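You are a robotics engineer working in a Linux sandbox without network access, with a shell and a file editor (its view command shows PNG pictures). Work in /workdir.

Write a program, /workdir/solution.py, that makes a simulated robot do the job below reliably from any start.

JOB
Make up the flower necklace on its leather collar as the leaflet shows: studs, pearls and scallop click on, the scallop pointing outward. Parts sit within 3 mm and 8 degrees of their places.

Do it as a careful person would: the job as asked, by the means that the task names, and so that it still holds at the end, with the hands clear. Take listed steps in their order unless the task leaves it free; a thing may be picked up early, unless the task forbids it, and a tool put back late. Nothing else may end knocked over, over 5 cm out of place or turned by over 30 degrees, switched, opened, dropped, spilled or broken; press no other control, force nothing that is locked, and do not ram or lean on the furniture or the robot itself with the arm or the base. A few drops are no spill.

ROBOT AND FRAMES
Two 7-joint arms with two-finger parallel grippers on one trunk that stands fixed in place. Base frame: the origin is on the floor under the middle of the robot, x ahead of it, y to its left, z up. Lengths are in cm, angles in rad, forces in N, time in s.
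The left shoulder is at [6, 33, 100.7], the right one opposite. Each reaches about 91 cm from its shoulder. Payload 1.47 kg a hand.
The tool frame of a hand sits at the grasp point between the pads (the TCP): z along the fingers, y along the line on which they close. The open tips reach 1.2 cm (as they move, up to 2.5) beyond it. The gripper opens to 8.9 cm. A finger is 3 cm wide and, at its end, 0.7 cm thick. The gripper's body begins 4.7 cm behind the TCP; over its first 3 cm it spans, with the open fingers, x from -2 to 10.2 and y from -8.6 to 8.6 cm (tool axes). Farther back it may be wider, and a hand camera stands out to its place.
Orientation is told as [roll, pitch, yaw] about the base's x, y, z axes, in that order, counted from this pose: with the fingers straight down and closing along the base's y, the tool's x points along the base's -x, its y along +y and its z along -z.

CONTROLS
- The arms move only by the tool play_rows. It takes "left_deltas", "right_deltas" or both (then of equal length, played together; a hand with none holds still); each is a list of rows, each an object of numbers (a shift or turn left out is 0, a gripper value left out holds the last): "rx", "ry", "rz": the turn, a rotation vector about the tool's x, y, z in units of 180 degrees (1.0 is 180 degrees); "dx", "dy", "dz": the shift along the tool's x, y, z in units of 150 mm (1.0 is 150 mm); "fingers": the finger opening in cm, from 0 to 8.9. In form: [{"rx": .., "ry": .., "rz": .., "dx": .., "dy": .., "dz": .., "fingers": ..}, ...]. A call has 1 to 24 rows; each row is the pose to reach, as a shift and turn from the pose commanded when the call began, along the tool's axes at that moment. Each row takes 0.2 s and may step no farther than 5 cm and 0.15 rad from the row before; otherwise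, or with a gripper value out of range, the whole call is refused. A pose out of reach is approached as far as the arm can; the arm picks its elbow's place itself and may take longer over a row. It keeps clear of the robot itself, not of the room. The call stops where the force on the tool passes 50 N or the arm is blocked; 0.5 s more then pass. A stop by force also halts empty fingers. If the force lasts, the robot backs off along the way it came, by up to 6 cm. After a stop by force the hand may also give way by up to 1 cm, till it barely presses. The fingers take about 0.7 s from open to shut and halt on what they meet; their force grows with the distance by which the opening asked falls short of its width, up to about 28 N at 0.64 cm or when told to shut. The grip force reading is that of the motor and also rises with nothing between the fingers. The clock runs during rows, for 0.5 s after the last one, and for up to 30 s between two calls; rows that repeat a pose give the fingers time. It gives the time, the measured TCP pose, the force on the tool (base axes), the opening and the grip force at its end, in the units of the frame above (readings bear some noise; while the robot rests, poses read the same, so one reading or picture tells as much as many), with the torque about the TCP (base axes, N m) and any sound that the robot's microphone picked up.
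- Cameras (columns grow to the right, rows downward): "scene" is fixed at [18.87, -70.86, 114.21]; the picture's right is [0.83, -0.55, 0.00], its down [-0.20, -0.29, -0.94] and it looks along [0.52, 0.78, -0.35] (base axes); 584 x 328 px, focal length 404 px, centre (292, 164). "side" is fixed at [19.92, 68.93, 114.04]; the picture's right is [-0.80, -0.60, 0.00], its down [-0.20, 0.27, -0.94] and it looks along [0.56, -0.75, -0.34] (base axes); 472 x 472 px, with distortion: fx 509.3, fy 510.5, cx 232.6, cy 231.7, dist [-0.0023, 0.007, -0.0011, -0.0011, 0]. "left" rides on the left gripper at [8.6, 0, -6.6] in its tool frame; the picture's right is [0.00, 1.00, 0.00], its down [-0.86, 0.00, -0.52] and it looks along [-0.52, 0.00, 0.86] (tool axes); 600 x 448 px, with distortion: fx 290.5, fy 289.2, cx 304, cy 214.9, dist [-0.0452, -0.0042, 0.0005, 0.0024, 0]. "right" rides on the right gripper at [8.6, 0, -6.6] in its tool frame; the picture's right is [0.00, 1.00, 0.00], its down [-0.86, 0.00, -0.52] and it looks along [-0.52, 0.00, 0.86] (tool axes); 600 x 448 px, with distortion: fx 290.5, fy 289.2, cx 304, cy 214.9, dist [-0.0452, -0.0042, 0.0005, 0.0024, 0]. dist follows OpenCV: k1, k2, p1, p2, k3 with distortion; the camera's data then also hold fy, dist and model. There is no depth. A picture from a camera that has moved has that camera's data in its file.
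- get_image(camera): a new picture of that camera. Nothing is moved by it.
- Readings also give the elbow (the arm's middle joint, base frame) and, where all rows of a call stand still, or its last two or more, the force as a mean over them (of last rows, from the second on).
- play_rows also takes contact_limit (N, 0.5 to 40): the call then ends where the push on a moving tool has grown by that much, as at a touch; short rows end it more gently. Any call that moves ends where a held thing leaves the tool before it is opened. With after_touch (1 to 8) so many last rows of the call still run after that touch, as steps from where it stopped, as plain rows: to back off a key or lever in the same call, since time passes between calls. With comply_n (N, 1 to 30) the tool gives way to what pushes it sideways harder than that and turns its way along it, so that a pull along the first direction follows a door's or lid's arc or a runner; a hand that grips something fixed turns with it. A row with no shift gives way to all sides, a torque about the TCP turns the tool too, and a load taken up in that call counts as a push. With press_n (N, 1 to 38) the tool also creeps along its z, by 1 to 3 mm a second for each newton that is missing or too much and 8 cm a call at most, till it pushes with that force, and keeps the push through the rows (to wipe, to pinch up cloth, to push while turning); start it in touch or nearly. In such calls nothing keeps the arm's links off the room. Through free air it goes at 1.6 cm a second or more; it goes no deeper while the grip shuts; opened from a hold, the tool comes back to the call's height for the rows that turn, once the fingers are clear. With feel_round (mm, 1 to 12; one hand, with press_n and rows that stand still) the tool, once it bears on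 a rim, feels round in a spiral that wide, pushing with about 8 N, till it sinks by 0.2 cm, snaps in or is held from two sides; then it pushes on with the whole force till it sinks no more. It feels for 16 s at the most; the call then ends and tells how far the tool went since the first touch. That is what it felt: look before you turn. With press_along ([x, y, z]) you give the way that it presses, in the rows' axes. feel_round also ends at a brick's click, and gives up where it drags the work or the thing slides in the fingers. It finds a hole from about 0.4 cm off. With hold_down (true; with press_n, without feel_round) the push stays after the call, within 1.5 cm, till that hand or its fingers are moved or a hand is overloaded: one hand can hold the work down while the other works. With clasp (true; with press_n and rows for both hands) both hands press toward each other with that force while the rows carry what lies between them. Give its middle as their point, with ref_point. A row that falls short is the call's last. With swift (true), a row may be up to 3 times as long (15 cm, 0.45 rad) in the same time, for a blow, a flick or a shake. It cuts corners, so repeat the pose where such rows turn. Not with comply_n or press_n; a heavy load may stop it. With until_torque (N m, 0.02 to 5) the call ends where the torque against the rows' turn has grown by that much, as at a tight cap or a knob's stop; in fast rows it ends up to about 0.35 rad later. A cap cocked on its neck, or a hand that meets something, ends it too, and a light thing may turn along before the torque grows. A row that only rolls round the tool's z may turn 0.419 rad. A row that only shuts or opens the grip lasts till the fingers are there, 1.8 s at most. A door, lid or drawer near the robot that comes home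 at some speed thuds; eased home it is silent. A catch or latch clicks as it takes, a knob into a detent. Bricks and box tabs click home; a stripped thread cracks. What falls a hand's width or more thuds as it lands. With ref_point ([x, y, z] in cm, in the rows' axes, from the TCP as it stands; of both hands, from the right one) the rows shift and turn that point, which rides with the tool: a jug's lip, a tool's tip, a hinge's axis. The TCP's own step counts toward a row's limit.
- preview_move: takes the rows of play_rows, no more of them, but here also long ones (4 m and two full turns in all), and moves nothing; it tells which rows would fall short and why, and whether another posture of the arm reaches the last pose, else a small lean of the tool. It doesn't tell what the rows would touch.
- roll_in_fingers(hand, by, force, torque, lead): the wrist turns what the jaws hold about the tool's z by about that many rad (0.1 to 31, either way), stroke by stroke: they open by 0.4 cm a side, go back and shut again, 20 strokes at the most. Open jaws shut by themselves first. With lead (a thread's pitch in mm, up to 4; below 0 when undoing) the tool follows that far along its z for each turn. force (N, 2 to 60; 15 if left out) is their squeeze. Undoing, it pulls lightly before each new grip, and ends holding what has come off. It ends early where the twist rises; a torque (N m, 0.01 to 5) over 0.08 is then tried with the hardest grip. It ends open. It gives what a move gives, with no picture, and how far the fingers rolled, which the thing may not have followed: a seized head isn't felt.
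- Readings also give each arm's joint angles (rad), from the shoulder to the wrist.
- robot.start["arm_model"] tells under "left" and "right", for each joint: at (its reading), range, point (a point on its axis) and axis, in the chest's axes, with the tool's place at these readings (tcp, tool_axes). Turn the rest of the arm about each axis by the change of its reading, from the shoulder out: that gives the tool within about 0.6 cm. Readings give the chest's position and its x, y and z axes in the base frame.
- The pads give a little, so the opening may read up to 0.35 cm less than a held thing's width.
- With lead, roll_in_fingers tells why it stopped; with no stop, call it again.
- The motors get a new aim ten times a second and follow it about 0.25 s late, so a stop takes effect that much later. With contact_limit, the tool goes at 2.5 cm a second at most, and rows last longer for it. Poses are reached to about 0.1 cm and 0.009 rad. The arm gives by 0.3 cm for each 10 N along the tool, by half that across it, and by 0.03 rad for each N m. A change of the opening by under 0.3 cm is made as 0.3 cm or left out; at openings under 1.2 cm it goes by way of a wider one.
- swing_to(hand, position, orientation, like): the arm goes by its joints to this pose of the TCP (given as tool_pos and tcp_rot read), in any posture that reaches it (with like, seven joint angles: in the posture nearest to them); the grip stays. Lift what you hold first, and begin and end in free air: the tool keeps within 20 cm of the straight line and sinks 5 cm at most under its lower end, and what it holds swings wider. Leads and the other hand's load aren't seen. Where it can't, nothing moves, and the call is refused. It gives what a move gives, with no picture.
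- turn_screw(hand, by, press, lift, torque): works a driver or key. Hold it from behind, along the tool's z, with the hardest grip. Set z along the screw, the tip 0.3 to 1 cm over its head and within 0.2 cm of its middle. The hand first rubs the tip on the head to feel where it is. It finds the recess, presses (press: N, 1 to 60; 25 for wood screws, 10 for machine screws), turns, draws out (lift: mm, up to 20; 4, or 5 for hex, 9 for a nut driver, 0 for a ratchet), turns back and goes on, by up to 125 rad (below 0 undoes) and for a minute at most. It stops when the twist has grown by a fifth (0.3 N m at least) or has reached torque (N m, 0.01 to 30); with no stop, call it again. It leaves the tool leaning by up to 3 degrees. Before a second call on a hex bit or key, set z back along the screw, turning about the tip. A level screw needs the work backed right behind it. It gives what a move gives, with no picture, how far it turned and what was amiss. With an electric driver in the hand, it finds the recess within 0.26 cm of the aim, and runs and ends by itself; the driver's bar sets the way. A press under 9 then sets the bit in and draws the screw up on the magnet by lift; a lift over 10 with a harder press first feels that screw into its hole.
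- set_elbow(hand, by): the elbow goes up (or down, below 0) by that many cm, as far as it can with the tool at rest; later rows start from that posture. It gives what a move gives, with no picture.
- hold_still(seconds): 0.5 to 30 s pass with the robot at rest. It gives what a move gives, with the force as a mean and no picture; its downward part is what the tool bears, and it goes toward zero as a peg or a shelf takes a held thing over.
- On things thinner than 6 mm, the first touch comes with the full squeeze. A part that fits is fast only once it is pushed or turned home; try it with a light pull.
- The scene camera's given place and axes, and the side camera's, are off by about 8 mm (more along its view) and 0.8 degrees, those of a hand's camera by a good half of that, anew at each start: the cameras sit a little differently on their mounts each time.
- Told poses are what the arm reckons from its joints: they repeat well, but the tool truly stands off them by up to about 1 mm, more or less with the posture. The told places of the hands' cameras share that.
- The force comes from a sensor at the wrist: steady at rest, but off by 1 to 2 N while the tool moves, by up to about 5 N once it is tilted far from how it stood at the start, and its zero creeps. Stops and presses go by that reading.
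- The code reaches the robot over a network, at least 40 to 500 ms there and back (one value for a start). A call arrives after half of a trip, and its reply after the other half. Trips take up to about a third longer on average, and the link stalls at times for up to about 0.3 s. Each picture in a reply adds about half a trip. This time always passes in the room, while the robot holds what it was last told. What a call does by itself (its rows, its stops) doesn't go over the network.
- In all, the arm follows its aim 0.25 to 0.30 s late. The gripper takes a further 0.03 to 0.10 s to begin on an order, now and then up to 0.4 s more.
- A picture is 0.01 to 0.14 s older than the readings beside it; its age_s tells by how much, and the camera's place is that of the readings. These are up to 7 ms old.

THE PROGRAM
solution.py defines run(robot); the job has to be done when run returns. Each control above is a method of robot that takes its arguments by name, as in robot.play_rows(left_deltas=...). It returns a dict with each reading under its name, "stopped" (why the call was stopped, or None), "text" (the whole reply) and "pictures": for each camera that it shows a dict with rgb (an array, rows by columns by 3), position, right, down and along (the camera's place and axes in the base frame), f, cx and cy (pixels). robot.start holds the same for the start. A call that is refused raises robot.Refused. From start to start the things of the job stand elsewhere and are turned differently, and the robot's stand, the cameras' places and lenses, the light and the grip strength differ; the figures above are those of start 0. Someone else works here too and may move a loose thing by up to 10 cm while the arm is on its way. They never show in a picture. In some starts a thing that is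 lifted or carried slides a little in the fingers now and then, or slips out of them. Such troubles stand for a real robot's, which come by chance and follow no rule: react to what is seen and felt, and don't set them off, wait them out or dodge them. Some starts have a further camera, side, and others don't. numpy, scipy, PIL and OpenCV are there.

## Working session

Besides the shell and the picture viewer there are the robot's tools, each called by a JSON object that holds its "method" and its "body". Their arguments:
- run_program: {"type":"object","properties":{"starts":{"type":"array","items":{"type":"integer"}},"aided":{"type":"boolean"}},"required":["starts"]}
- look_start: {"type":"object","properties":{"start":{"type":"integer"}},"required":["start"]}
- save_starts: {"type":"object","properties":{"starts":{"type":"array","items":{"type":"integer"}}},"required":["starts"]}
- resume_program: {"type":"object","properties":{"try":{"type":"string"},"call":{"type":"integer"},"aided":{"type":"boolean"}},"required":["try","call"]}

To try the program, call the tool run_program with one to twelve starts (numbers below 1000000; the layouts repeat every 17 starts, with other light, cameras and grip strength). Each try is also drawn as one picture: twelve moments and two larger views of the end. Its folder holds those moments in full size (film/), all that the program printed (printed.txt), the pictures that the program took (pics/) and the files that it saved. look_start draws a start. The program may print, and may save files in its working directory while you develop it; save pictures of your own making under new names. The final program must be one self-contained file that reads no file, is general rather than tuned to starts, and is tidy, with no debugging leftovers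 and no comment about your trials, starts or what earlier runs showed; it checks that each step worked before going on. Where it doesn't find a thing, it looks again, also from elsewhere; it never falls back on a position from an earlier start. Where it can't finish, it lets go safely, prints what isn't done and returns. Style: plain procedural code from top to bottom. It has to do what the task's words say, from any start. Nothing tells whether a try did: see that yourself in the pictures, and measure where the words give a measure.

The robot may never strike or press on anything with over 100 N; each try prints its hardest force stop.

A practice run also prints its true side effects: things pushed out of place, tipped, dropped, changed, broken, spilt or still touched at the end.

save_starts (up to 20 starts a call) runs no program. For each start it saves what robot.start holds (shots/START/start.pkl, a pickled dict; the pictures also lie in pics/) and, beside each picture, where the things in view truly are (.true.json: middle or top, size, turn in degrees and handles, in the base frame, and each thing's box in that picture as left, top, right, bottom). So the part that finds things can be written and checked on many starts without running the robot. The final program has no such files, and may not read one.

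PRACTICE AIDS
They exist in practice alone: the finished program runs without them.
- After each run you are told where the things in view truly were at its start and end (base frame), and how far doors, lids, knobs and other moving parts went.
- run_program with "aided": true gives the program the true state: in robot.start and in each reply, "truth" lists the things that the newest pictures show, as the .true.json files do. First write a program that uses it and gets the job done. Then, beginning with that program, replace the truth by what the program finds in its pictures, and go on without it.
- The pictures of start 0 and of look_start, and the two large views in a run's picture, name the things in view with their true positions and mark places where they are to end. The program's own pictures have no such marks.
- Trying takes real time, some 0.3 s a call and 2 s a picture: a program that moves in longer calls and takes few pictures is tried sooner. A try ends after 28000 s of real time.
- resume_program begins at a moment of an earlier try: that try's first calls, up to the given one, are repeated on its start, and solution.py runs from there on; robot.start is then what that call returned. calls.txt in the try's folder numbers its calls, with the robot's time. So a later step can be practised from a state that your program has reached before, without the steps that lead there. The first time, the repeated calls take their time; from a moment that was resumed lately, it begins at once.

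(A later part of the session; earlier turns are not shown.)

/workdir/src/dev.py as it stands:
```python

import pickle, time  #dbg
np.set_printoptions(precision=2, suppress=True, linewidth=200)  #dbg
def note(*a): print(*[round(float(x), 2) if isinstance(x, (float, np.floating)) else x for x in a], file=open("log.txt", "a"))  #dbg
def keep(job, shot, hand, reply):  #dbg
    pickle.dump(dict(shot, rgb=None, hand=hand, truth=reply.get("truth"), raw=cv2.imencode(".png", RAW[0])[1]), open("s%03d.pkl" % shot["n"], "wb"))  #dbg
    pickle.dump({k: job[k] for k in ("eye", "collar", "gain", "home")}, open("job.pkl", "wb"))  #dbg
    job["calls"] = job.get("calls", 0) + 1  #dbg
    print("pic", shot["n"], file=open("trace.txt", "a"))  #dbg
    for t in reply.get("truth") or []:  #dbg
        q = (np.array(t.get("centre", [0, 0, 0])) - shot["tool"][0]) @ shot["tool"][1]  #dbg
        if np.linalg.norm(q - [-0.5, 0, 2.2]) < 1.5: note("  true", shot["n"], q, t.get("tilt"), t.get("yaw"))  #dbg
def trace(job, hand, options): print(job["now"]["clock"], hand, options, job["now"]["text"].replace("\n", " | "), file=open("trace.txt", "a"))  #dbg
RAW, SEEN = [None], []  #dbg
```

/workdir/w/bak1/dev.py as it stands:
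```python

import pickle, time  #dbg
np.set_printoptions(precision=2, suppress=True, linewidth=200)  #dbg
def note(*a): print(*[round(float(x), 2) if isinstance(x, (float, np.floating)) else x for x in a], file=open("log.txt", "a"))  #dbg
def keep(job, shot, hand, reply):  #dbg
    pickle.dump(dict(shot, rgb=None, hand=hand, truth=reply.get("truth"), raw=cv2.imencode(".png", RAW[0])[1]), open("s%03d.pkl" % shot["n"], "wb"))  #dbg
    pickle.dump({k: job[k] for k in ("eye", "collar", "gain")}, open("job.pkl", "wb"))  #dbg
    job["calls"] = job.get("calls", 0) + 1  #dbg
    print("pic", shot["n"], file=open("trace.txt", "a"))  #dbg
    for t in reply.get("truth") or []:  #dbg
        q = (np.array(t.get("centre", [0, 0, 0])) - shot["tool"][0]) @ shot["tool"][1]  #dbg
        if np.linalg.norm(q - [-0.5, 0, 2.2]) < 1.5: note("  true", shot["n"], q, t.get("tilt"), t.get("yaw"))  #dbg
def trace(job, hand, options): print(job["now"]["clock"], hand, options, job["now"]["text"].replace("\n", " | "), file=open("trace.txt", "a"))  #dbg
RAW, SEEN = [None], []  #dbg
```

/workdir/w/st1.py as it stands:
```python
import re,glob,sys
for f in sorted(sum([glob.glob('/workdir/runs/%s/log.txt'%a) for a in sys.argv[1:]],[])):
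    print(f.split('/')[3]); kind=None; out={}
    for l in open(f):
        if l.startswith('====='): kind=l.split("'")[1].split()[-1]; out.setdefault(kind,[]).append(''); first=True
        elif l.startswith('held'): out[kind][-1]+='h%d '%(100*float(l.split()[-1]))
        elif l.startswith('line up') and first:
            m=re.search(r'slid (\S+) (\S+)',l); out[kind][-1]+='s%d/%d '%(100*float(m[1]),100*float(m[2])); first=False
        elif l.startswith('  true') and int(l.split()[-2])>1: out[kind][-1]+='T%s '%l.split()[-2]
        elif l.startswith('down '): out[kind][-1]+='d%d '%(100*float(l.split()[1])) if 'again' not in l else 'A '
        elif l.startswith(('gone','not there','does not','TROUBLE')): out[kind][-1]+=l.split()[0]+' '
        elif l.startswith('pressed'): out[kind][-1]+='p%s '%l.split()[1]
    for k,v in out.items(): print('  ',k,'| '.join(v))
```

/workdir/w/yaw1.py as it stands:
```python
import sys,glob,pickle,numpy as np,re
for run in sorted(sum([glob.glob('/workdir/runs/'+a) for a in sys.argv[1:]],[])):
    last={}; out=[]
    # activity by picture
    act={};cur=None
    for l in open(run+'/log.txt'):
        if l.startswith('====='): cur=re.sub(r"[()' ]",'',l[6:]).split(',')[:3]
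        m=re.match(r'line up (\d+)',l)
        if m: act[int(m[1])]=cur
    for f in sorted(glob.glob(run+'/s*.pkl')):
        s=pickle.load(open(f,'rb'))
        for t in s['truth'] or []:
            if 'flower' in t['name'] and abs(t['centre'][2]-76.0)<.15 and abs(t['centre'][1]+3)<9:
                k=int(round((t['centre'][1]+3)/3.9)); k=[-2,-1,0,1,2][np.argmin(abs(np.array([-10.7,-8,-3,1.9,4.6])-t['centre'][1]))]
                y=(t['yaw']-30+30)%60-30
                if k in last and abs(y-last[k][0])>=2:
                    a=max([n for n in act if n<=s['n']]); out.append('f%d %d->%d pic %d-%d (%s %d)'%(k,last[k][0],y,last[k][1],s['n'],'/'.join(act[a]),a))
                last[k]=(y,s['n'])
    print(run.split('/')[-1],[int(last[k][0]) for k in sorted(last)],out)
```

```bash
cd /workdir/w; python3 yaw1.py '021*' | cut -c1-260; python3 st1.py '021*' | grep -E "start|TROUBLE|gone|not|T[0-9]|p0 p0| \| \|" | cut -c1-250; cd ..; for f in runs/021*/log.txt; do awk -v f=$f '/^=====/{k=$2 $3 " a" $(NF-1) " t" $NF} /^plan/{p=$0} /^touch/{t=$3} /^at /{a=substr($0,1,32)} /^grip/{ if ($NF>0.08 || $3<26) print substr(f,6,13),k,a,substr(p,length(p)-18),"touch",t,$0}' $f; done | cut -c1-210; grep -h ^TROUBLE runs/021*/log.txt | cut -c1-120
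```

```text
021_start2001 [2, 1, 1, 1, 1] []
021_start2010 [5, 0, 1, 1, 0] ['f-2 1->4 pic 100-101 (pearl/5.19/-6.88 100)']
021_start2012 [1, 0, 0, 0, 1] []
021_start2013 [0, 0, -1, 0, 0] []
021_start2014 [-1, -1, 0, 0, 0] []
021_start2015 [3, -1, -1, -1, 0] ['f-2 0->3 pic 103-104 (pearl/5.19/-6.88 103)']
021_start2016 [0, -1, 0, 0, 0] []
021_start2017 [1, -1, -1, -1, 0] []
021_start2018 [1, 1, 1, 1, 2] []
021_start2019 [1, 0, 0, 1, 0] []
021_start2020 [-1, -1, -1, 3, -1] ['f1 0->3 pic 87-88 (pearl/-1.87/8.54 86)']
021_start2021 [-3, -2, -2, -2, -3] ['f2 3->-3 pic 108-109 (scallop/-8.12/0.0 105)']
021_start2001
021_start2010
021_start2012
   flower h93 s1/77 d9 | gone | not | h99 s0/98 d9 | h95 s1/77 d5 | h99 s1/96 d9 | h94 s1/64 d8 
021_start2013
021_start2014
021_start2015
021_start2016
021_start2017
021_start2018
   pearl h88 s5/92 d20 p1 | h75 T8 s19/71 TROUBLE | h90 s3/74 d18 p1 | h86 s0/79 d16 p1 | h81 s1/84 d20 p1 | h81 s2/85 d22 p1 | h81 s1/81 d20 p1 
021_start2019
021_start2020
   flower h95 s3/80 d6 | h96 s0/93 d6 | h94 s3/70 d4 | h99 s1/98 d7 | h92 s14/75 TROUBLE | h100 s2/69 d9 
   pearl h87 T3 s4/96 d26 p1 | h68 s2/62 d19 p1 | h57 s1/61 d18 p1 | h78 s4/74 d23 p1 | h73 s1/68 d8 p1 | h92 s1/88 d22 p1 
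021_start2021
   flower h97 s4/80 d89 TROUBLE | h99 s1/92 d4 | h93 s4/73 d5 | h98 s1/94 d8 | h95 s2/69 d12 
   stud h72 s1/84 d19 p1 | h69 T2 s5/88 d28 p1 | h89 s1/92 d15 p1 | h85 s1/83 d13 p1 | h86 s2/82 d8 p1 
   pearl h88 s1/89 d16 p1 | h85 s2/72 d19 p1 | h86 T2 s4/79 d12 p1 | h92 T2 s2/68 d27 p1 | h80 s2/72 d18 p1 | h90 s2/56 d22 p1 
021_start2001 ('yellowflower', a0 t91.5 at [74.83 30.92 74.99  0.21] 0.9 [-0.31 -1.05  0.36] touch -0.02 grip 2.89 16.5 [0.3 0.8 0.1] 0.03
021_start2001 ('whiteflower', a0 t121.3 at [59.05 20.37 74.97 -0.08] 0.9 [-0.61 -1.04  0.29] touch -0.01 grip 3.28 16.8 [-0.1  0.8 -0.1] -0.04
021_start2001 ('redflower', a0 t153.2 at [66.93 25.64 74.97  0.37] 0.8 [-0.29 -0.12  0.29] touch 0.0 grip 3.95 22.4 [ 0.5  0.6 -0.1] -0.0
021_start2001 ('whiteflower', a0 t185.2 at [ 76.71 -29.17  74.91  -0.28] 89 [0.24 0.01 0.43] touch 0.03 grip 3.41 21.9 [-0.4 -0.2 -0.7] 0.04
021_start2001 ('yellowflower', a0 t221.1 at [ 62.02 -41.16  74.9   -0.44] 92 [0.08 1.06 0.36] touch 0.04 grip 2.89 16.2 [-0.4 -0.4 -0.3] 0.03
021_start2001 ('stud',(1.87, a0 t256.8 at [ 76.38 -35.56  74.93   0.  ] 17 [0.   0.27 0.29] touch 0.01 grip 1.4 23.4 [-0.1 -0.5 -0.6] -0.01
021_start2001 ('stud',(-2.49, a0 t297.2 at [ 69.4  -35.17  74.93   0.  ] 17 [0.   0.4  0.29] touch -0.01 grip 1.4 23.9 [-0.1 -0.2 -0.4] 0.04
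021_start2001 ('stud',(1.87, a0 t337.2 at [65.99 19.32 75.03  0.  ] 0.9 [-0.26 -0.38  0.29] touch -0.08 grip 1.4 23.6 [ 0.1  0.5 -0.3] -0.02
021_start2001 ('stud',(-2.49, a0 t380.4 at [61.01 33.02 75.02 -0.  ] 1.0 [-0.   -0.51  0.29] touch -0.05 grip 1.4 18.9 [0.5 0.4 0.3] 0.02
021_start2001 ('stud',(-4.3, a0 t425.5 at [ 62.77 -28.37  74.89  -0.  ] 17 [0.13 0.41 0.29] touch 0.06 grip 1.35 19.2 [-0.1 -0.6  0.1] 0.01
021_start2001 ('pearl',(5.19, a0 t470.6 at [67.91 31.96 75.   -0.  ] 1.0 [-0.   -1.04  0.58] touch -0.03 grip 1.33 20.5 [0.2 1.  0.1] 0.01
021_start2001 ('pearl',(-1.87, a0 t518.2 at [60.04 26.71 74.97  0.  ] 1.0 [-0.13  1.06  0.29] touch -0.01 grip 1.33 20.4 [ 0.4  0.4 -0.3] 0.05
021_start2001 ('pearl',(-6.745, a0 t562.6 at [72.89 18.28 74.98  0.  ] 1.0 [-0.26 -0.91  0.29] touch -0.0 grip 1.33 19.4 [ 0.5  0.8 -0.1] 0.04
021_start2001 ('pearl',(-6.745, a0 t601.6 at [ 62.4  -34.76  74.93  -0.  ] [-0.    0.93  0.29] touch -0.0 grip 1.35 19.3 [-0.4 -0.3  1.6] 0.05
021_start2001 ('pearl',(-1.87, a0 t646.1 at [ 69.73 -28.77  74.88  -0.  ] [ 0.13 -1.03  0.29] touch 0.06 grip 1.33 20.6 [-0.6 -0.3 -0.3] 0.05
021_start2001 ('pearl',(5.19, a0 t689.4 at [ 76.02 -41.95  74.9   -0.  ] [-0.13  1.07  0.29] touch 0.05 grip 1.35 20.2 [-0.5 -0.3 -0.6] 0.01
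021_start2001 ('scallop',(-8.12, a0 t732.3 at [ 70.24 -41.63  74.97   3.09] [-0.06  0.02  0.5 ] touch -0.03 grip 1.4 24.1 [-0.3 -0.4 -0.4] -0.02
021_start2010 ('yellowflower', a0 t82.7 at [74.93 31.9  74.9   0.32] 0.8 [-0.2  -1.05  0.36] touch 0.02 grip 2.89 16.8 [-0.1 -0.2  0. ] -0.04
021_start2010 ('whiteflower', a0 t110.7 at [60.43 19.67 74.92  0.03] 0.8 [-0.5  -1.05  0.29] touch 0.01 grip 3.29 15.8 [-0.2 -0.1  0. ] -0.01
021_start2010 ('redflower', a0 t139.9 at [67.68 25.78 74.95  0.48] 0.8 [-0.17 -0.13  0.29] touch -0.0 grip 3.95 16.7 [-0.4 -0.2  0.2] -0.02
021_start2010 ('whiteflower', a0 t170.7 at [ 73.44 -25.32  74.92  -0.34] [ 0.18 -0.    0.43] touch 0.04 grip 3.4 16.8 [-0.2  0.2  0.1] -0.06
021_start2010 ('yellowflower', a0 t205.3 at [ 58.08 -36.39  74.94  -0.5 ] 95 [0.02 1.04 0.36] touch 0.0 grip 2.89 16.3 [0.  0.2 0.2] -0.03
021_start2010 ('stud',(1.87, a0 t239.2 at [ 72.71 -31.67  74.87   0.  ] 17 [0.   0.26 0.29] touch 0.09 grip 1.41 18.9 [-0.1  0.3  0. ] 0.0
021_start2010 ('stud',(-2.49, a0 t278.0 at [ 65.74 -30.85  74.84   0.  ] 18 [0.   0.39 0.29] touch 0.13 grip 1.41 17.8 [-0.1  0.2 -0.1] -0.02
021_start2010 ('stud',(1.87, a0 t315.2 at [67.42 19.38 74.93 -0.  ] 1.0 [-0.26 -0.4   0.29] touch -0.01 grip 1.37 16.3 [-0.6  0.2  0.4] 0.03
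021_start2010 ('stud',(-2.49, a0 t356.6 at [60.95 32.47 74.9  -0.  ] 1.0 [-0.   -0.39  0.29] touch 0.06 grip 1.41 17.2 [-0.5  0.1  0.3] 0.03
021_start2010 ('stud',(-4.3, a0 t395.9 at [ 59.57 -23.68  74.91  -0.  ] 16 [0.13 0.39 0.29] touch 0.05 grip 1.37 17.0 [ 0.1  0.1 -0.1] -0.04
021_start2010 ('pearl',(5.19, a0 t438.6 at [67.92 32.2  74.83 -0.  ] 1.0 [-0.   -1.05  0.58] touch 0.1 grip 1.37 16.4 [-0.5 -0.1  0.3] 0.01
021_start2010 ('pearl',(-1.87, a0 t482.2 at [60.7  26.08 74.9   0.  ] 1.0 [-0.13  1.04  0.29] touch 0.04 grip 1.31 16.7 [-0.4  0.   0.5] 0.04
021_start2010 ('pearl',(-6.745, a0 t524.6 at [74.44 19.1  75.    0.  ] 1.0 [-0.26 -0.92  0.29] touch -0.09 grip 1.31 17.0 [-0.6  0.1  0.4] 0.03
021_start2010 ('pearl',(-6.745, a0 t563.5 at [ 58.8  -30.04  74.94  -0.  ] [-0.    0.91  0.29] touch 0.02 grip 1.37 17.1 [ 0.   0.1 -0.5] 0.0
021_start2010 ('pearl',(-1.87, a0 t607.3 at [ 71.96 -38.01  74.87  -0.  ] [-0.13 -1.05  0.29] touch 0.09 grip 1.37 16.5 [ 0.1  0.1 -0.5] 0.0
021_start2010 ('pearl',(5.19, a0 t647.7 at [ 66.49 -24.49  74.86  -0.  ] 78 [0.13 1.05 0.29] touch 0.09 grip 1.31 19.0 [ 0.2 -0.2 -0.5] 0.05
021_start2010 ('scallop',(-8.12, a0 t685.6 at [ 66.21 -37.36  74.95   3.02] [-0.12 -0.    0.5 ] touch -0.0 grip 1.41 18.3 [ 0.3 -0.2 -0.5] 0.05
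021_start2012 ('whiteflower', a2 t120.5 at [63.67 20.07 74.86  0.28] 0.9 [-0.25 -0.    0.43] touch 0.0 grip 3.28 21.8 [0. 0. 0.] -0.0
021_start2012 ('stud',(1.87, a0 t242.7 at [ 71.72 -32.22  74.81   0.  ] 17 [0.   0.26 0.29] touch 0.08 grip 1.31 19.9 [-0.7 -0.6  0.4] 0.01
021_start2012 ('pearl',(-1.87, a0 t478.7 at [65.46 33.57 74.89  0.  ] 1.0 89 [0.   1.04 0.29] touch -0.03 grip 1.31 19.5 [-0.1 -0.1  0. ] -0.03
021_start2012 ('pearl',(-6.745, a0 t518.1 at [59.61 26.08 74.82  0.  ] 1.0 [-0.13 -0.93  0.29] touch 0.04 grip 1.28 18.1 [-0.2  0.3  0.1] 0.05
021_start2012 ('pearl',(5.19, a0 t639.6 at [ 73.54 -26.06  74.9    0.  ] 78 [0.13 1.04 0.29] touch -0.02 grip 1.31 18.9 [-0.6 -0.8  0.4] 0.0
021_start2012 ('scallop',(-8.12, a0 t677.0 at [ 71.12 -38.72  74.94   2.86] [-0.29 -0.01  0.5 ] touch -0.07 grip 1.41 20.3 [-0.7 -1.   1.7] 0.06
021_start2013 ('yellowflower', a0 t85.9 at [77.69 29.91 74.94  0.23] 0.9 [-0.29 -1.05  0.36] touch 0.01 grip 2.83 16.7 [0.2 0.5 0.1] 0.04
021_start2013 ('whiteflower', a0 t113.2 at [62.12 19.05 74.96 -0.07] 0.8 [-0.59 -1.05  0.29] touch -0.02 grip 3.29 16.5 [ 0.3  0.  -0.6] -0.03
021_start2013 ('redflower', a0 t141.8 at [69.9  24.47 74.96  0.39] 0.8 [-0.27 -0.14  0.29] touch 0.01 grip 3.96 16.4 [0.2 0.4 0. ] -0.0
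021_start2013 ('whiteflower', a0 t171.5 at [ 77.07 -27.31  74.88   0.02] [-0.37  0.13  0.29] touch 0.04 grip 3.36 16.5 [-0.1 -0.5  1.1] -0.02
021_start2013 ('yellowflower', a0 t206.6 at [ 66.63 -43.16  74.91  -0.14] [-0.66  1.04  0.36] touch 0.04 grip 2.88 16.5 [ 0.1 -0.3  1.8] 0.02
021_start2013 ('stud',(1.87, a0 t239.9 at [ 71.83 -35.21  74.79   0.  ] 17 [0.   0.26 0.29] touch 0.14 grip 1.37 17.2 [ 0.2 -0.6  3.2] 0.04
021_start2013 ('stud',(-2.49, a0 t280.8 at [ 63.48 -30.73  74.82   0.  ] 18 [0.   0.38 0.29] touch 0.12 grip 1.37 17.0 [ 0.5 -0.7  0.8] 0.02
021_start2013 ('stud',(1.87, a0 t319.1 at [63.81 31.75 74.92 -0.  ] 1.0 [-0.   -0.41  0.29] touch 0.01 grip 1.39 19.8 [0.4 0.4 0.2] 0.0
021_start2013 ('stud',(-2.49, a0 t359.9 at [69.05 18.12 74.95  0.  ] 1.0 [-0.26 -0.4   0.29] touch -0.02 grip 1.39 18.4 [ 0.3 -0.2 -0.3] 0.01
021_start2013 ('stud',(-4.3, a0 t396.0 at [ 78.64 -33.51  74.84  -0.  ] [-0.    0.39  0.29] touch 0.11 grip 1.37 16.5 [ 0.7 -0.8  0.7] -0.03
021_start2013 ('pearl',(5.19, a0 t439.0 at [70.73 30.83 74.98  0.  ] 1.0 [ 0.   -1.05  0.58] touch -0.04 grip 1.32 19.4 [-0.1  0.4  0.2] 0.03
021_start2013 ('pearl',(-1.87, a0 t482.9 at [62.98 25.41 74.96 -0.  ] 1.0 [-0.13  1.04  0.29] touch -0.0 grip 1.37 19.6 [ 0.   0.4 -0.2] 0.05
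021_start2013 ('pearl',(-6.745, a0 t523.7 at [76.02 17.2  74.99 -0.  ] 1.0 [-0.26 -0.93  0.29] touch -0.05 grip 1.37 19.1 [-0.2  0.2  0. ] 0.0
021_start2013 ('pearl',(-6.745, a0 t560.0 at [ 65.06 -36.93  74.87   0.  ] [-0.13  0.91  0.29] touch 0.07 grip 1.27 17.0 [ 0.  -0.5  0.8] -0.02
021_start2013 ('pearl',(-1.87, a0 t602.9 at [ 70.28 -28.99  74.92  -0.  ] [-0.   -1.05  0.29] touch 0.03 grip 1.32 16.8 [ 0.  -0.8  0.8] 0.01
021_start2013 ('pearl',(5.19, a0 t641.9 at [ 80.23 -39.71  74.93   0.  ] [-0.13  1.04  0.29] touch 0.0 grip 1.27 15.6 [ 0.  -0.7  0.6] 0.02
021_start2013 ('scallop',(-8.12, a0 t680.9 at [ 74.58 -41.13  74.89  -2.89] [ 0.25 -0.01  0.5 ] touch 0.06 grip 1.39 18.4 [ 0.4 -0.9  0.4] 0.01
021_start2014 ('yellowflower', a0 t82.8 at [76.27 31.26 74.88  0.36] 0.9 [-0.16 -1.05  0.36] touch 0.06 grip 2.89 22.3 [ 0.1 -0.3 -0.3] 0.02
021_start2014 ('whiteflower', a0 t108.8 at [62.28 18.46 74.92  0.07] 0.8 [-0.46 -1.05  0.29] touch 0.01 grip 3.25 18.5 [ 0.  -0.1 -0.3] 0.0
021_start2014 ('yellowflower', a0 t198.7 at [ 59.46 -38.13  74.87  -0.46] 93 [0.07 1.05 0.36] touch 0.03 grip 2.89 21.6 [ 0.1 -0.2  0.2] -0.01
021_start2014 ('stud',(1.87, a0 t230.0 at [ 73.88 -32.77  74.82   0.  ] 17 [0.   0.26 0.29] touch 0.03 grip 1.41 18.6 [ 0.2 -0.2  0.1] 0.02
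021_start2014 ('stud',(-2.49, a0 t266.8 at [ 66.9  -32.26  74.85  -0.  ] [-0.    0.39  0.29] touch 0.01 grip 1.41 19.7 [0.2 0.  0.1] -0.06
021_start2014 ('stud',(1.87, a0 t302.6 at [62.28 31.26 74.88 -0.  ] 1.0 [-0.   -0.41  0.29] touch 0.05 grip 1.41 16.9 [-0.1 -0.5 -0.3] 0.05
021_start2014 ('pearl',(5.19, a0 t419.4 at [69.29 31.26 74.99  0.  ] 1.0 [ 0.   -1.06  0.58] touch -0.03 grip 1.37 18.8 [ 0.2 -0.4  0.1] -0.04
021_start2014 ('pearl',(-1.87, a0 t462.2 at [62.29 24.86 74.92  0.  ] 1.0 [-0.13  1.03  0.29] touch 0.01 grip 1.31 18.9 [ 0.1 -0.6  0.3] 0.0
021_start2014 ('pearl',(-1.87, a0 t577.1 at [ 73.44 -39.15  74.88   0.  ] [-0.13 -1.07  0.29] touch 0.01 grip 1.37 20.4 [0.5 0.1 0.1] -0.03
021_start2014 ('scallop',(-8.12, a0 t653.4 at [ 67.67 -38.76  74.92   3.07] [-0.07 -0.02  0.5 ] touch -0.06 grip 1.41 21.0 [ 0.8 -0.1  0.4] 0.0
021_start2015 ('yellowflower', a0 t87.3 at [80.66 35.65 74.92  0.44] 0.8 [-0.08 -1.05  0.36] touch -0.05 grip 2.89 16.9 [0.2 0.4 0.1] 0.01
021_start2015 ('whiteflower', a0 t117.6 at [67.69 21.79 74.95  0.14] 0.8 [-0.38 -1.05  0.29] touch -0.1 grip 3.27 16.9 [0.1 0.8 0.3] -0.01
021_start2015 ('redflower', a0 t148.1 at [74.2  28.74 74.92 -0.45] 0.8 [-0.06 -0.13  0.29] touch -0.07 grip 3.95 21.6 [0.  1.  0.2] 0.06
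021_start2015 ('whiteflower', a0 t181.8 at [ 72.78 -26.14  74.93  -0.2 ] [ 0.32 -0.    0.43] touch 0.03 grip 3.38 22.1 [-0.1 -0.1  0.1] 0.06
021_start2015 ('yellowflower', a0 t217.3 at [ 59.16 -39.36  74.92  -0.36] 91 [0.17 1.04 0.36] touch 0.0 grip 2.89 16.2 [-0.3  0.1  2.2] 0.06
021_start2015 ('stud',(1.87, a0 t252.8 at [ 73.   -32.54  74.97   0.  ] 17 [0.   0.26 0.29] touch -0.01 grip 1.41 23.6 [-0.4  0.  -0.1] -0.03
021_start2015 ('stud',(-2.49, a0 t297.5 at [ 65.99 -32.75  74.9    0.  ] 18 [0.   0.39 0.29] touch 0.03 grip 1.41 23.4 [-0.2  0.  -0.4] 0.04
021_start2015 ('stud',(1.87, a0 t341.1 at [74.66 22.36 74.9  -0.  ] 1.0 [-0.13 -0.4   0.29] touch -0.04 grip 1.37 19.1 [0.2 0.6 0.1] 0.04
021_start2015 ('stud',(-2.49, a0 t386.1 at [66.68 34.56 74.89  0.  ] 0.9 [ 0.   -0.4   0.29] touch -0.04 grip 1.41 24.2 [0.1 1.2 0.4] 0.01
021_start2015 ('stud',(-4.3, a0 t426.9 at [ 58.82 -26.54  74.88  -0.  ] 17 [0.13 0.51 0.29] touch 0.08 grip 1.41 23.3 [-0.5 -0.2 -0.1] 0.03
021_start2015 ('pearl',(5.19, a0 t472.8 at [73.66 35.11 74.96 -0.  ] 1.0 [-0.   -1.06  0.58] touch -0.11 grip 1.37 19.8 [-0.5  1.2  0.2] -0.03
021_start2015 ('pearl',(-1.87, a0 t520.5 at [67.2  28.19 74.95  0.  ] 1.0 [-0.13  1.03  0.29] touch -0.08 grip 1.33 20.0 [-0.6  0.5  0.1] 0.01
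021_start2015 ('pearl',(-6.745, a0 t562.6 at [81.67 22.89 74.96 -0.  ] 1.0 [-0.13 -0.94  0.29] touch -0.1 grip 1.33 21.0 [-0.5  0.8  0.4] 0.06
021_start2015 ('pearl',(-6.745, a0 t603.1 at [ 65.83 -26.35  74.95  -0.  ] 08 [0.13 0.91 0.29] touch -0.01 grip 1.37 20.1 [ 0.1 -0.1  1.2] 0.05
021_start2015 ('pearl',(-1.87, a0 t648.9 at [ 73.18 -38.95  74.91   0.  ] [-0.13 -1.06  0.29] touch 0.04 grip 1.33 20.1 [-0.2 -0.1 -0.1] 0.03
021_start2015 ('pearl',(5.19, a0 t693.0 at [ 58.98 -32.94  74.87  -0.  ] [-0.    1.03  0.29] touch 0.07 grip 1.37 19.4 [-0.1 -0.1 -0.3] 0.05
021_start2016 ('yellowflower', a0 t89.7 at [75.32 34.22 74.93 -0.42] 0.8 [ 0.1  -1.05  0.36] touch -0.01 grip 2.89 21.9 [-0.3  0.1  0. ] -0.03
021_start2016 ('whiteflower', a0 t118.7 at [65.18 18.2  74.89  0.33] 0.8 [-0.19 -1.05  0.29] touch 0.03 grip 3.23 21.5 [0.  0.  0.1] 0.02
021_start2016 ('yellowflower', a0 t215.9 at [ 58.42 -39.26  74.84   0.3 ] [-0.22  1.04  0.36] touch 0.06 grip 2.89 21.5 [-0.2 -0.6 -0.5] 0.03
021_start2016 ('stud',(1.87, a0 t250.2 at [ 73.77 -38.18  74.8   -0.  ] [-0.13  0.38  0.29] touch 0.11 grip 1.36 19.1 [-0.2 -0.4 -0.4] 0.01
021_start2016 ('stud',(-2.49, a0 t374.6 at [61.81 30.55 74.93  0.  ] 1.0 [ 0.   -0.41  0.29] touch -0.0 grip 1.36 18.4 [ 0.   0.2 -0.2] 0.01
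021_start2016 ('stud',(-4.3, a0 t414.4 at [ 62.94 -27.26  74.79  -0.  ] 17 [0.13 0.51 0.29] touch 0.12 grip 1.39 28.3 [-0.5 -0.4  2.3] 0.12
021_start2016 ('pearl',(5.19, a0 t457.4 at [78.68 21.89 74.92 -0.  ] 1.0 [-0.13 -1.06  0.58] touch 0.01 grip 1.29 21.5 [-0.2  0.4 -0.4] 0.0
021_start2016 ('pearl',(-6.745, a0 t547.3 at [63.5  24.37 74.93  0.  ] 1.0 [-0.13 -0.94  0.29] touch -0.01 grip 1.33 20.4 [-0.1  0.4  0.1] 0.02
021_start2016 ('pearl',(-6.745, a0 t586.5 at [ 60.7  -33.25  74.87  -0.  ] [-0.    0.9   0.29] touch 0.02 grip 1.29 20.7 [-0.1 -0.2 -0.3] -0.02
021_start2016 ('pearl',(-1.87, a0 t632.0 at [ 69.47 -29.73  74.84  -0.  ] [-0.   -1.06  0.29] touch 0.06 grip 1.29 21.5 [-0.3 -0.4 -0.3] 0.0
021_start2016 ('pearl',(5.19, a0 t674.1 at [ 71.54 -44.18  74.83   0.  ] [-0.13  1.03  0.29] touch 0.07 grip 1.33 18.3 [ 0.1 -0.4 -0.2] -0.01
021_start2016 ('scallop',(-8.12, a0 t715.4 at [ 66.11 -42.14  74.9    2.78] [-0.36 -0.02  0.5 ] touch 0.0 grip 1.39 20.4 [ 0.1 -1.4 -0.4] 0.06
021_start2017 ('yellowflower', a0 t80.9 at [75.56 33.96 75.05 -0.49] 0.8 [ 0.03 -1.05  0.36] touch -0.07 grip 2.88 22.1 [0.1 0.  0. ] 0.02
021_start2017 ('whiteflower', a0 t108.8 at [64.25 18.73 74.98  0.26] 0.8 [-0.26 -1.05  0.29] touch -0.02 grip 3.23 21.7 [-0.1 -0.1  0.3] 0.04
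021_start2017 ('yellowflower', a0 t200.1 at [ 63.7  -39.37  74.86  -0.51] 94 [0.01 1.05 0.36] touch -0.01 grip 2.88 24.2 [-0.4  0.4 -0.2] -0.04
021_start2017 ('stud',(1.87, a0 t232.7 at [ 71.52 -33.96  74.9    0.  ] 17 [0.   0.26 0.29] touch -0.03 grip 1.41 17.0 [-0.2  0.6 -0.1] 0.01
021_start2017 ('stud',(-4.3, a0 t386.3 at [ 78.43 -34.89  74.83  -0.  ] [-0.    0.39  0.29] touch 0.03 grip 1.41 17.1 [-0.6  0.5  0. ] -0.01
021_start2017 ('pearl',(-1.87, a0 t472.6 at [68.68 32.64 74.98  0.  ] 1.0 89 [0.   1.04 0.29] touch 0.0 grip 1.32 20.2 [-0.1 -0.3  0.1] -0.02
021_start2017 ('pearl',(-6.745, a0 t512.0 at [63.05 25.03 75.05 -0.  ] 1.0 [-0.13 -0.93  0.29] touch -0.06 grip 1.28 19.0 [-0.3 -0.2  0.4] 0.0
021_start2017 ('pearl',(-6.745, a0 t549.2 at [ 64.57 -33.05  74.85  -0.  ] [-0.    0.9   0.29] touch 0.02 grip 1.32 18.3 [-0.4  0.2  0.1] -0.05
021_start2017 ('pearl',(-1.87, a0 t591.5 at [ 77.6  -41.24  74.85  -0.  ] [-0.13 -1.06  0.29] touch 0.01 grip 1.36 18.8 [-0.5  0.5 -0.1] -0.02
021_start2017 ('pearl',(5.19, a0 t632.2 at [ 72.36 -27.63  74.89  -0.  ] 78 [0.13 1.03 0.29] touch -0.03 grip 1.32 19.5 [-0.5  0.4  0. ] -0.01
021_start2017 ('scallop',(-8.12, a0 t669.8 at [ 71.87 -40.46  74.95   3.01] [-0.13 -0.02  0.5 ] touch -0.08 grip 1.41 17.3 [-0.1  0.4  0.6] 0.0
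021_start2018 ('whiteflower', a0 t121.0 at [59.18 20.32 74.95 -0.09] 0.9 [-0.61 -1.05  0.29] touch -0.01 grip 3.25 24.2 [-0.1 -0.3  0. ] 0.02
021_start2018 ('stud',(1.87, a0 t258.2 at [ 76.4  -35.5   74.81   0.  ] 17 [0.   0.25 0.29] touch 0.09 grip 1.4 18.7 [-0.2 -0.9 -0.8] -0.01
021_start2018 ('stud',(-2.49, a0 t299.1 at [ 69.42 -35.14  74.9    0.  ] 18 [0.   0.38 0.29] touch -0.02 grip 1.4 20.6 [-0.5 -0.2 -0.7] 0.03
021_start2018 ('stud',(1.87, a0 t339.0 at [66.08 19.27 74.94  0.  ] 1.0 [-0.26 -0.41  0.29] touch -0.02 grip 1.4 21.0 [ 0.1  0.  -0.8] -0.02
021_start2018 ('stud',(-2.49, a0 t384.0 at [61.1  32.98 74.92 -0.  ] 1.0 [-0.   -0.41  0.29] touch -0.01 grip 1.37 20.2 [ 0.3 -0.1 -0.3] -0.03
021_start2018 ('pearl',(-1.87, a0 t520.2 at [60.16 26.64 75.    0.  ] 1.0 [-0.13  1.03  0.29] touch -0.07 grip 1.37 20.3 [ 0.4  0.2 -0.4] 0.03
021_start2018 ('pearl',(-6.745, a0 t602.6 at [73.02 18.2  74.94  0.  ] 1.0 [-0.26 -0.94  0.29] touch -0.01 grip 1.37 18.4 [ 0.3 -0.2 -0.8] 0.03
021_start2018 ('pearl',(-6.745, a0 t641.9 at [ 62.45 -34.73  74.89   0.  ] 08 [0.   0.91 0.29] touch 0.01 grip 1.37 20.3 [-0.1  0.4 -0.2] 0.01
021_start2018 ('pearl',(-1.87, a0 t687.1 at [ 69.77 -28.74  74.83  -0.  ] [ 0.13 -1.05  0.29] touch 0.05 grip 1.32 18.9 [0.3 0.2 0.4] 0.07
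021_start2018 ('pearl',(5.19, a0 t728.2 at [ 76.09 -41.92  74.9    0.  ] [-0.13  1.05  0.29] touch -0.0 grip 1.37 20.2 [-0.4  0.3 -0.6] 0.01
021_start2019 ('yellowflower', a0 t81.4 at [78.9  32.91 74.98  0.23] 0.8 [-0.29 -1.05  0.36] touch -0.01 grip 2.88 16.8 [ 0.  -0.1  0. ] -0.05
021_start2019 ('whiteflower', a0 t108.5 at [63.32 22.07 74.95 -0.07] 0.8 [-0.59 -1.05  0.29] touch -0.02 grip 3.28 15.9 [ 0.2 -0.1  0.1] 0.03
021_start2019 ('redflower', a0 t139.1 at [71.13 27.49 74.92  0.39] 0.8 [-0.27 -0.14  0.29] touch 0.04 grip 3.96 17.2 [0.1 0.1 0.4] 0.03
021_start2019 ('whiteflower', a0 t168.8 at [ 73.17 -26.75  74.91  -0.23] [ 0.29 -0.01  0.43] touch 0.05 grip 3.4 18.7 [-0.2  0.2  0.6] 0.01
021_start2019 ('yellowflower', a0 t201.6 at [ 59.08 -39.46  74.86  -0.39] 91 [0.13 1.04 0.36] touch 0.08 grip 2.88 17.0 [-0.3  0.2  0.5] 0.03
021_start2019 ('stud',(1.87, a0 t234.9 at [ 73.12 -33.16  74.86  -0.  ] [-0.    0.26  0.29] touch 0.09 grip 1.4 16.6 [-0.2 -0.3  0.3] -0.01
021_start2019 ('stud',(-2.49, a0 t272.5 at [ 66.1  -33.1   74.83   0.  ] 18 [0.   0.39 0.29] touch 0.11 grip 1.4 17.9 [-0.3  0.   0.2] 0.03
021_start2019 ('stud',(1.87, a0 t309.0 at [70.28 21.15 74.94 -0.  ] 1.0 [-0.13 -0.4   0.29] touch 0.02 grip 1.4 16.6 [ 0.  -0.1  0.6] -0.02
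021_start2019 ('stud',(-2.49, a0 t349.7 at [65.05 34.77 75.    0.  ] 1.0 [ 0.   -0.4   0.29] touch -0.05 grip 1.4 17.1 [ 0.1 -0.5  0.5] 0.01
021_start2019 ('stud',(-4.3, a0 t387.4 at [ 59.17 -26.66  74.89   0.  ] 17 [0.13 0.52 0.29] touch 0.05 grip 1.4 16.8 [-0.2  0.   0.7] -0.01
021_start2019 ('pearl',(5.19, a0 t429.6 at [71.96 33.85 74.98 -0.  ] 1.0 [-0.   -1.05  0.58] touch -0.02 grip 1.32 16.8 [ 0.7 -0.3  0.7] 0.02
021_start2019 ('pearl',(-1.87, a0 t472.4 at [64.19 28.44 74.89 -0.  ] 1.0 [-0.13  1.05  0.29] touch 0.07 grip 1.36 17.2 [ 0.5 -0.4  0.6] -0.01
021_start2019 ('pearl',(-6.745, a0 t512.7 at [77.21 20.22 74.98  0.  ] 1.0 [-0.13 -0.93  0.29] touch -0.03 grip 1.36 16.8 [ 0.5 -0.5  0.8] 0.01
021_start2019 ('pearl',(-6.745, a0 t549.4 at [ 66.17 -26.71  74.89  -0.  ] 08 [0.13 0.91 0.29] touch 0.05 grip 1.36 16.8 [-0.6 -0.6  0.6] 0.01
021_start2019 ('pearl',(-1.87, a0 t590.8 at [ 73.1  -39.55  74.91   0.  ] [-0.13 -1.06  0.29] touch 0.03 grip 1.36 16.9 [-0.2 -0.4  0.6] -0.01
021_start2019 ('pearl',(5.19, a0 t630.4 at [ 59.14 -33.06  74.89   0.  ] 79 [0.   1.03 0.29] touch 0.04 grip 1.36 17.2 [-0.4 -0.1  0.8] 0.06
021_start2019 ('scallop',(-8.12, a0 t670.3 at [ 67.28 -39.51  74.97   3.14] [-0.01 -0.01  0.5 ] touch -0.03 grip 1.4 16.1 [-0.4 -0.1  0.7] 0.0
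021_start2020 ('yellowflower', a0 t79.1 at [75.56 31.84 74.96  0.18] 0.8 [-0.34 -1.05  0.36] touch -0.07 grip 2.83 17.0 [-0.1  0.   1. ] 0.03
021_start2020 ('whiteflower', a0 t104.8 at [59.49 21.71 74.92 -0.11] 0.8 [-0.64 -1.05  0.29] touch -0.03 grip 3.27 16.5 [ 0.5 -0.3  3.2] 0.05
021_start2020 ('redflower', a0 t133.2 at [67.54 26.78 74.95  0.34] 0.8 [-0.31 -0.14  0.29] touch -0.04 grip 3.97 19.2 [ 0.3 -0.3  0.7] -0.05
021_start2020 ('whiteflower', a0 t164.4 at [ 76.8  -32.84  74.97   0.39] 93 [0.   0.12 0.29] touch -0.02 grip 3.35 19.0 [ 0.1  0.5 -0.2] 0.0
021_start2020 ('yellowflower', a0 t197.2 at [ 58.74 -38.73  74.89   0.24] [-0.29  1.04  0.36] touch 0.05 grip 2.89 16.6 [-0.1  0.5 -0.4] 0.01
021_start2020 ('yellowflower', a1 t231.9 at [ 61.97 -12.97  75.37  -0.41] 16 [0.11 1.04 0.29] touch -0.01 grip 2.89 16.5 [0.4 0.4 0. ] -0.02
021_start2020 ('stud',(1.87, a0 t261.9 at [ 74.12 -38.68  74.96  -0.  ] [-0.13  0.38  0.29] touch -0.05 grip 1.32 19.3 [-0.1  0.7  0.1] 0.0
021_start2020 ('stud',(-2.49, a0 t298.6 at [ 67.76 -35.76  74.91   0.  ] 18 [0.   0.38 0.29] touch 0.01 grip 1.35 16.9 [0.1 0.7 0.2] -0.02
021_start2020 ('stud',(1.87, a0 t335.4 at [66.4  20.5  74.96 -0.  ] 0.9 [-0.26 -0.41  0.29] touch -0.06 grip 1.4 20.4 [-0.1 -0.2  0.7] 0.03
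021_start2020 ('stud',(-2.49, a0 t374.7 at [61.78 34.32 74.97  0.  ] 0.9 [ 0.   -0.41  0.29] touch -0.05 grip 1.35 18.8 [ 0.2 -0.5  0.7] 0.01
021_start2020 ('stud',(-4.3, a0 t413.2 at [ 64.04 -27.05  74.96   0.  ] 17 [0.13 0.51 0.29] touch -0.03 grip 1.4 18.3 [0.9 0.7 0.2] 0.0
021_start2020 ('pearl',(5.19, a0 t453.5 at [68.66 33.08 74.99 -0.  ] 1.0 [-0.   -1.06  0.58] touch -0.1 grip 1.32 20.1 [-0.6 -0.3  1. ] 0.0
021_start2020 ('pearl',(-1.87, a0 t496.5 at [60.66 28.04 74.97  0.  ] 0.9 [-0.13  1.03  0.29] touch -0.08 grip 1.35 19.7 [-0.3 -0.7  0.6] 0.06
021_start2020 ('pearl',(-6.745, a0 t534.6 at [73.28 19.23 74.89 -0.  ] 0.9 [-0.26 -0.93  0.29] touch 0.01 grip 1.35 20.2 [-0.2 -0.3  0.5] -0.03
021_start2020 ('pearl',(-6.745, a0 t569.6 at [ 61.38 -32.88  74.93  -0.  ] [-0.    0.9   0.29] touch 0.01 grip 1.32 16.2 [0.7 1.1 0.6] -0.04
021_start2020 ('pearl',(-1.87, a0 t610.0 at [ 70.41 -29.94  74.92   0.  ] [ 0.   -1.06  0.29] touch 0.0 grip 1.32 15.6 [0.4 1.2 0.1] 0.07
021_start2020 ('pearl',(5.19, a0 t646.8 at [ 71.51 -44.51  74.93  -0.  ] [-0.13  1.03  0.29] touch -0.01 grip 1.27 16.8 [ 0.3  0.9 -0.3] -0.02
021_start2020 ('scallop',(-8.12, a0 t687.4 at [ 66.21 -42.13  75.05   2.71] [-0.43 -0.02  0.5 ] touch -0.13 grip 1.4 23.2 [ 0.2  0.8 -0.4] 0.0
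021_start2021 ('yellowflower', a0 t86.4 at [77.13 37.84 74.98 -0.25] 0.8 [ 0.27 -1.05  0.36] touch -0.07 grip 2.88 21.6 [-0.1 -0.1  0.1] -0.0
021_start2021 ('whiteflower', a0 t113.4 at [69.82 20.31 74.97  0.5 ] 0.8 [-0.02 -1.09  0.29] touch -0.06 grip 3.28 21.9 [-0.3 -0.1  0.2] 0.03
021_start2021 ('yellowflower', a0 t205.0 at [ 66.48 -43.89  74.96  -0.06] [-0.58  1.    0.36] touch -0.04 grip 2.88 21.2 [-0.6 -0.2 -0.3] -0.0
021_start2021 ('stud',(1.87, a0 t314.3 at [76.15 23.25 74.92 -0.  ] 1.0 [-0.13 -0.44  0.29] touch -0.0 grip 1.41 17.3 [-0.2  0.4  0.3] 0.0
021_start2021 ('stud',(-2.49, a0 t354.2 at [64.4  31.91 74.89 -0.  ] 0.9 [-0.   -0.44  0.29] touch 0.02 grip 1.36 19.3 [-0.1  0.1  0. ] 0.03
021_start2021 ('pearl',(5.19, a0 t434.6 at [82.48 26.19 75.03 -0.  ] 1.0 [-0.13 -1.1   0.58] touch -0.11 grip 1.32 19.6 [-0.4  0.1 -0.2] -0.02
021_start2021 ('pearl',(-1.87, a0 t598.9 at [ 64.45 -37.83  74.94   0.  ] [-0.13 -1.09  0.29] touch -0.03 grip 1.32 18.8 [-0.7 -0.6 -0.4] 0.02
021_start2021 ('scallop',(-8.12, a0 t677.0 at [ 74.29 -41.25  75.02  -2.82] [-1.   -1.09  0.8 ] touch 0.0 grip 2.88 21.9 [-0.3  0.1 -0.3] -0.0
TROUBLE True None 
TROUBLE True None 
TROUBLE False stopped in row 14 (left hand): the held thing left the tool; the commanded pose is now the measured one d 
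```

```bash
cd /workdir; ls; ls src runs | head -80; wc -l src/*; cat build.sh
```

```text
build.sh
pics
runs
shots
solution.py
src
start0
w
runs:
002_start1
003_start0
004_start0
006_start0
007_start0
008_start0
009_start1
009_start2
010_start10
010_start3
010_start4
010_start5
010_start6
010_start7
010_start8
010_start9
011_start0
012_start11
012_start12
012_start13
012_start14
012_start15
012_start16
016_start1100
016_start1101
016_start1102
016_start1103
016_start1104
016_start1105
016_start1106
016_start1107
016_start13
016_start88
017_start1103
017_start13
017_start2001
017_start2002
017_start2003
017_start2004
017_start2005
017_start2006
017_start2008
017_start2009
017_start2010
017_start2011
018_start2006
019_start2006
020_start2006
021_start2001
021_start2010
021_start2012
021_start2013
021_start2014
021_start2015
021_start2016
021_start2017
021_start2018
021_start2019
021_start2020
021_start2021

src:
10_base.py
20_collar.py
30_parts.py
40_plan.py
50_hands.py
60_job.py
dev.py
  236 src/10_base.py
  264 src/20_collar.py
  150 src/30_parts.py
  107 src/40_plan.py
  238 src/50_hands.py
  185 src/60_job.py
   14 src/dev.py
 1194 total
cd /workdir/src; cat 10_base.py dev.py [2-9]*.py > ../solution.py; python3 -m pyflakes ../solution.py 2>/dev/null | head
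```

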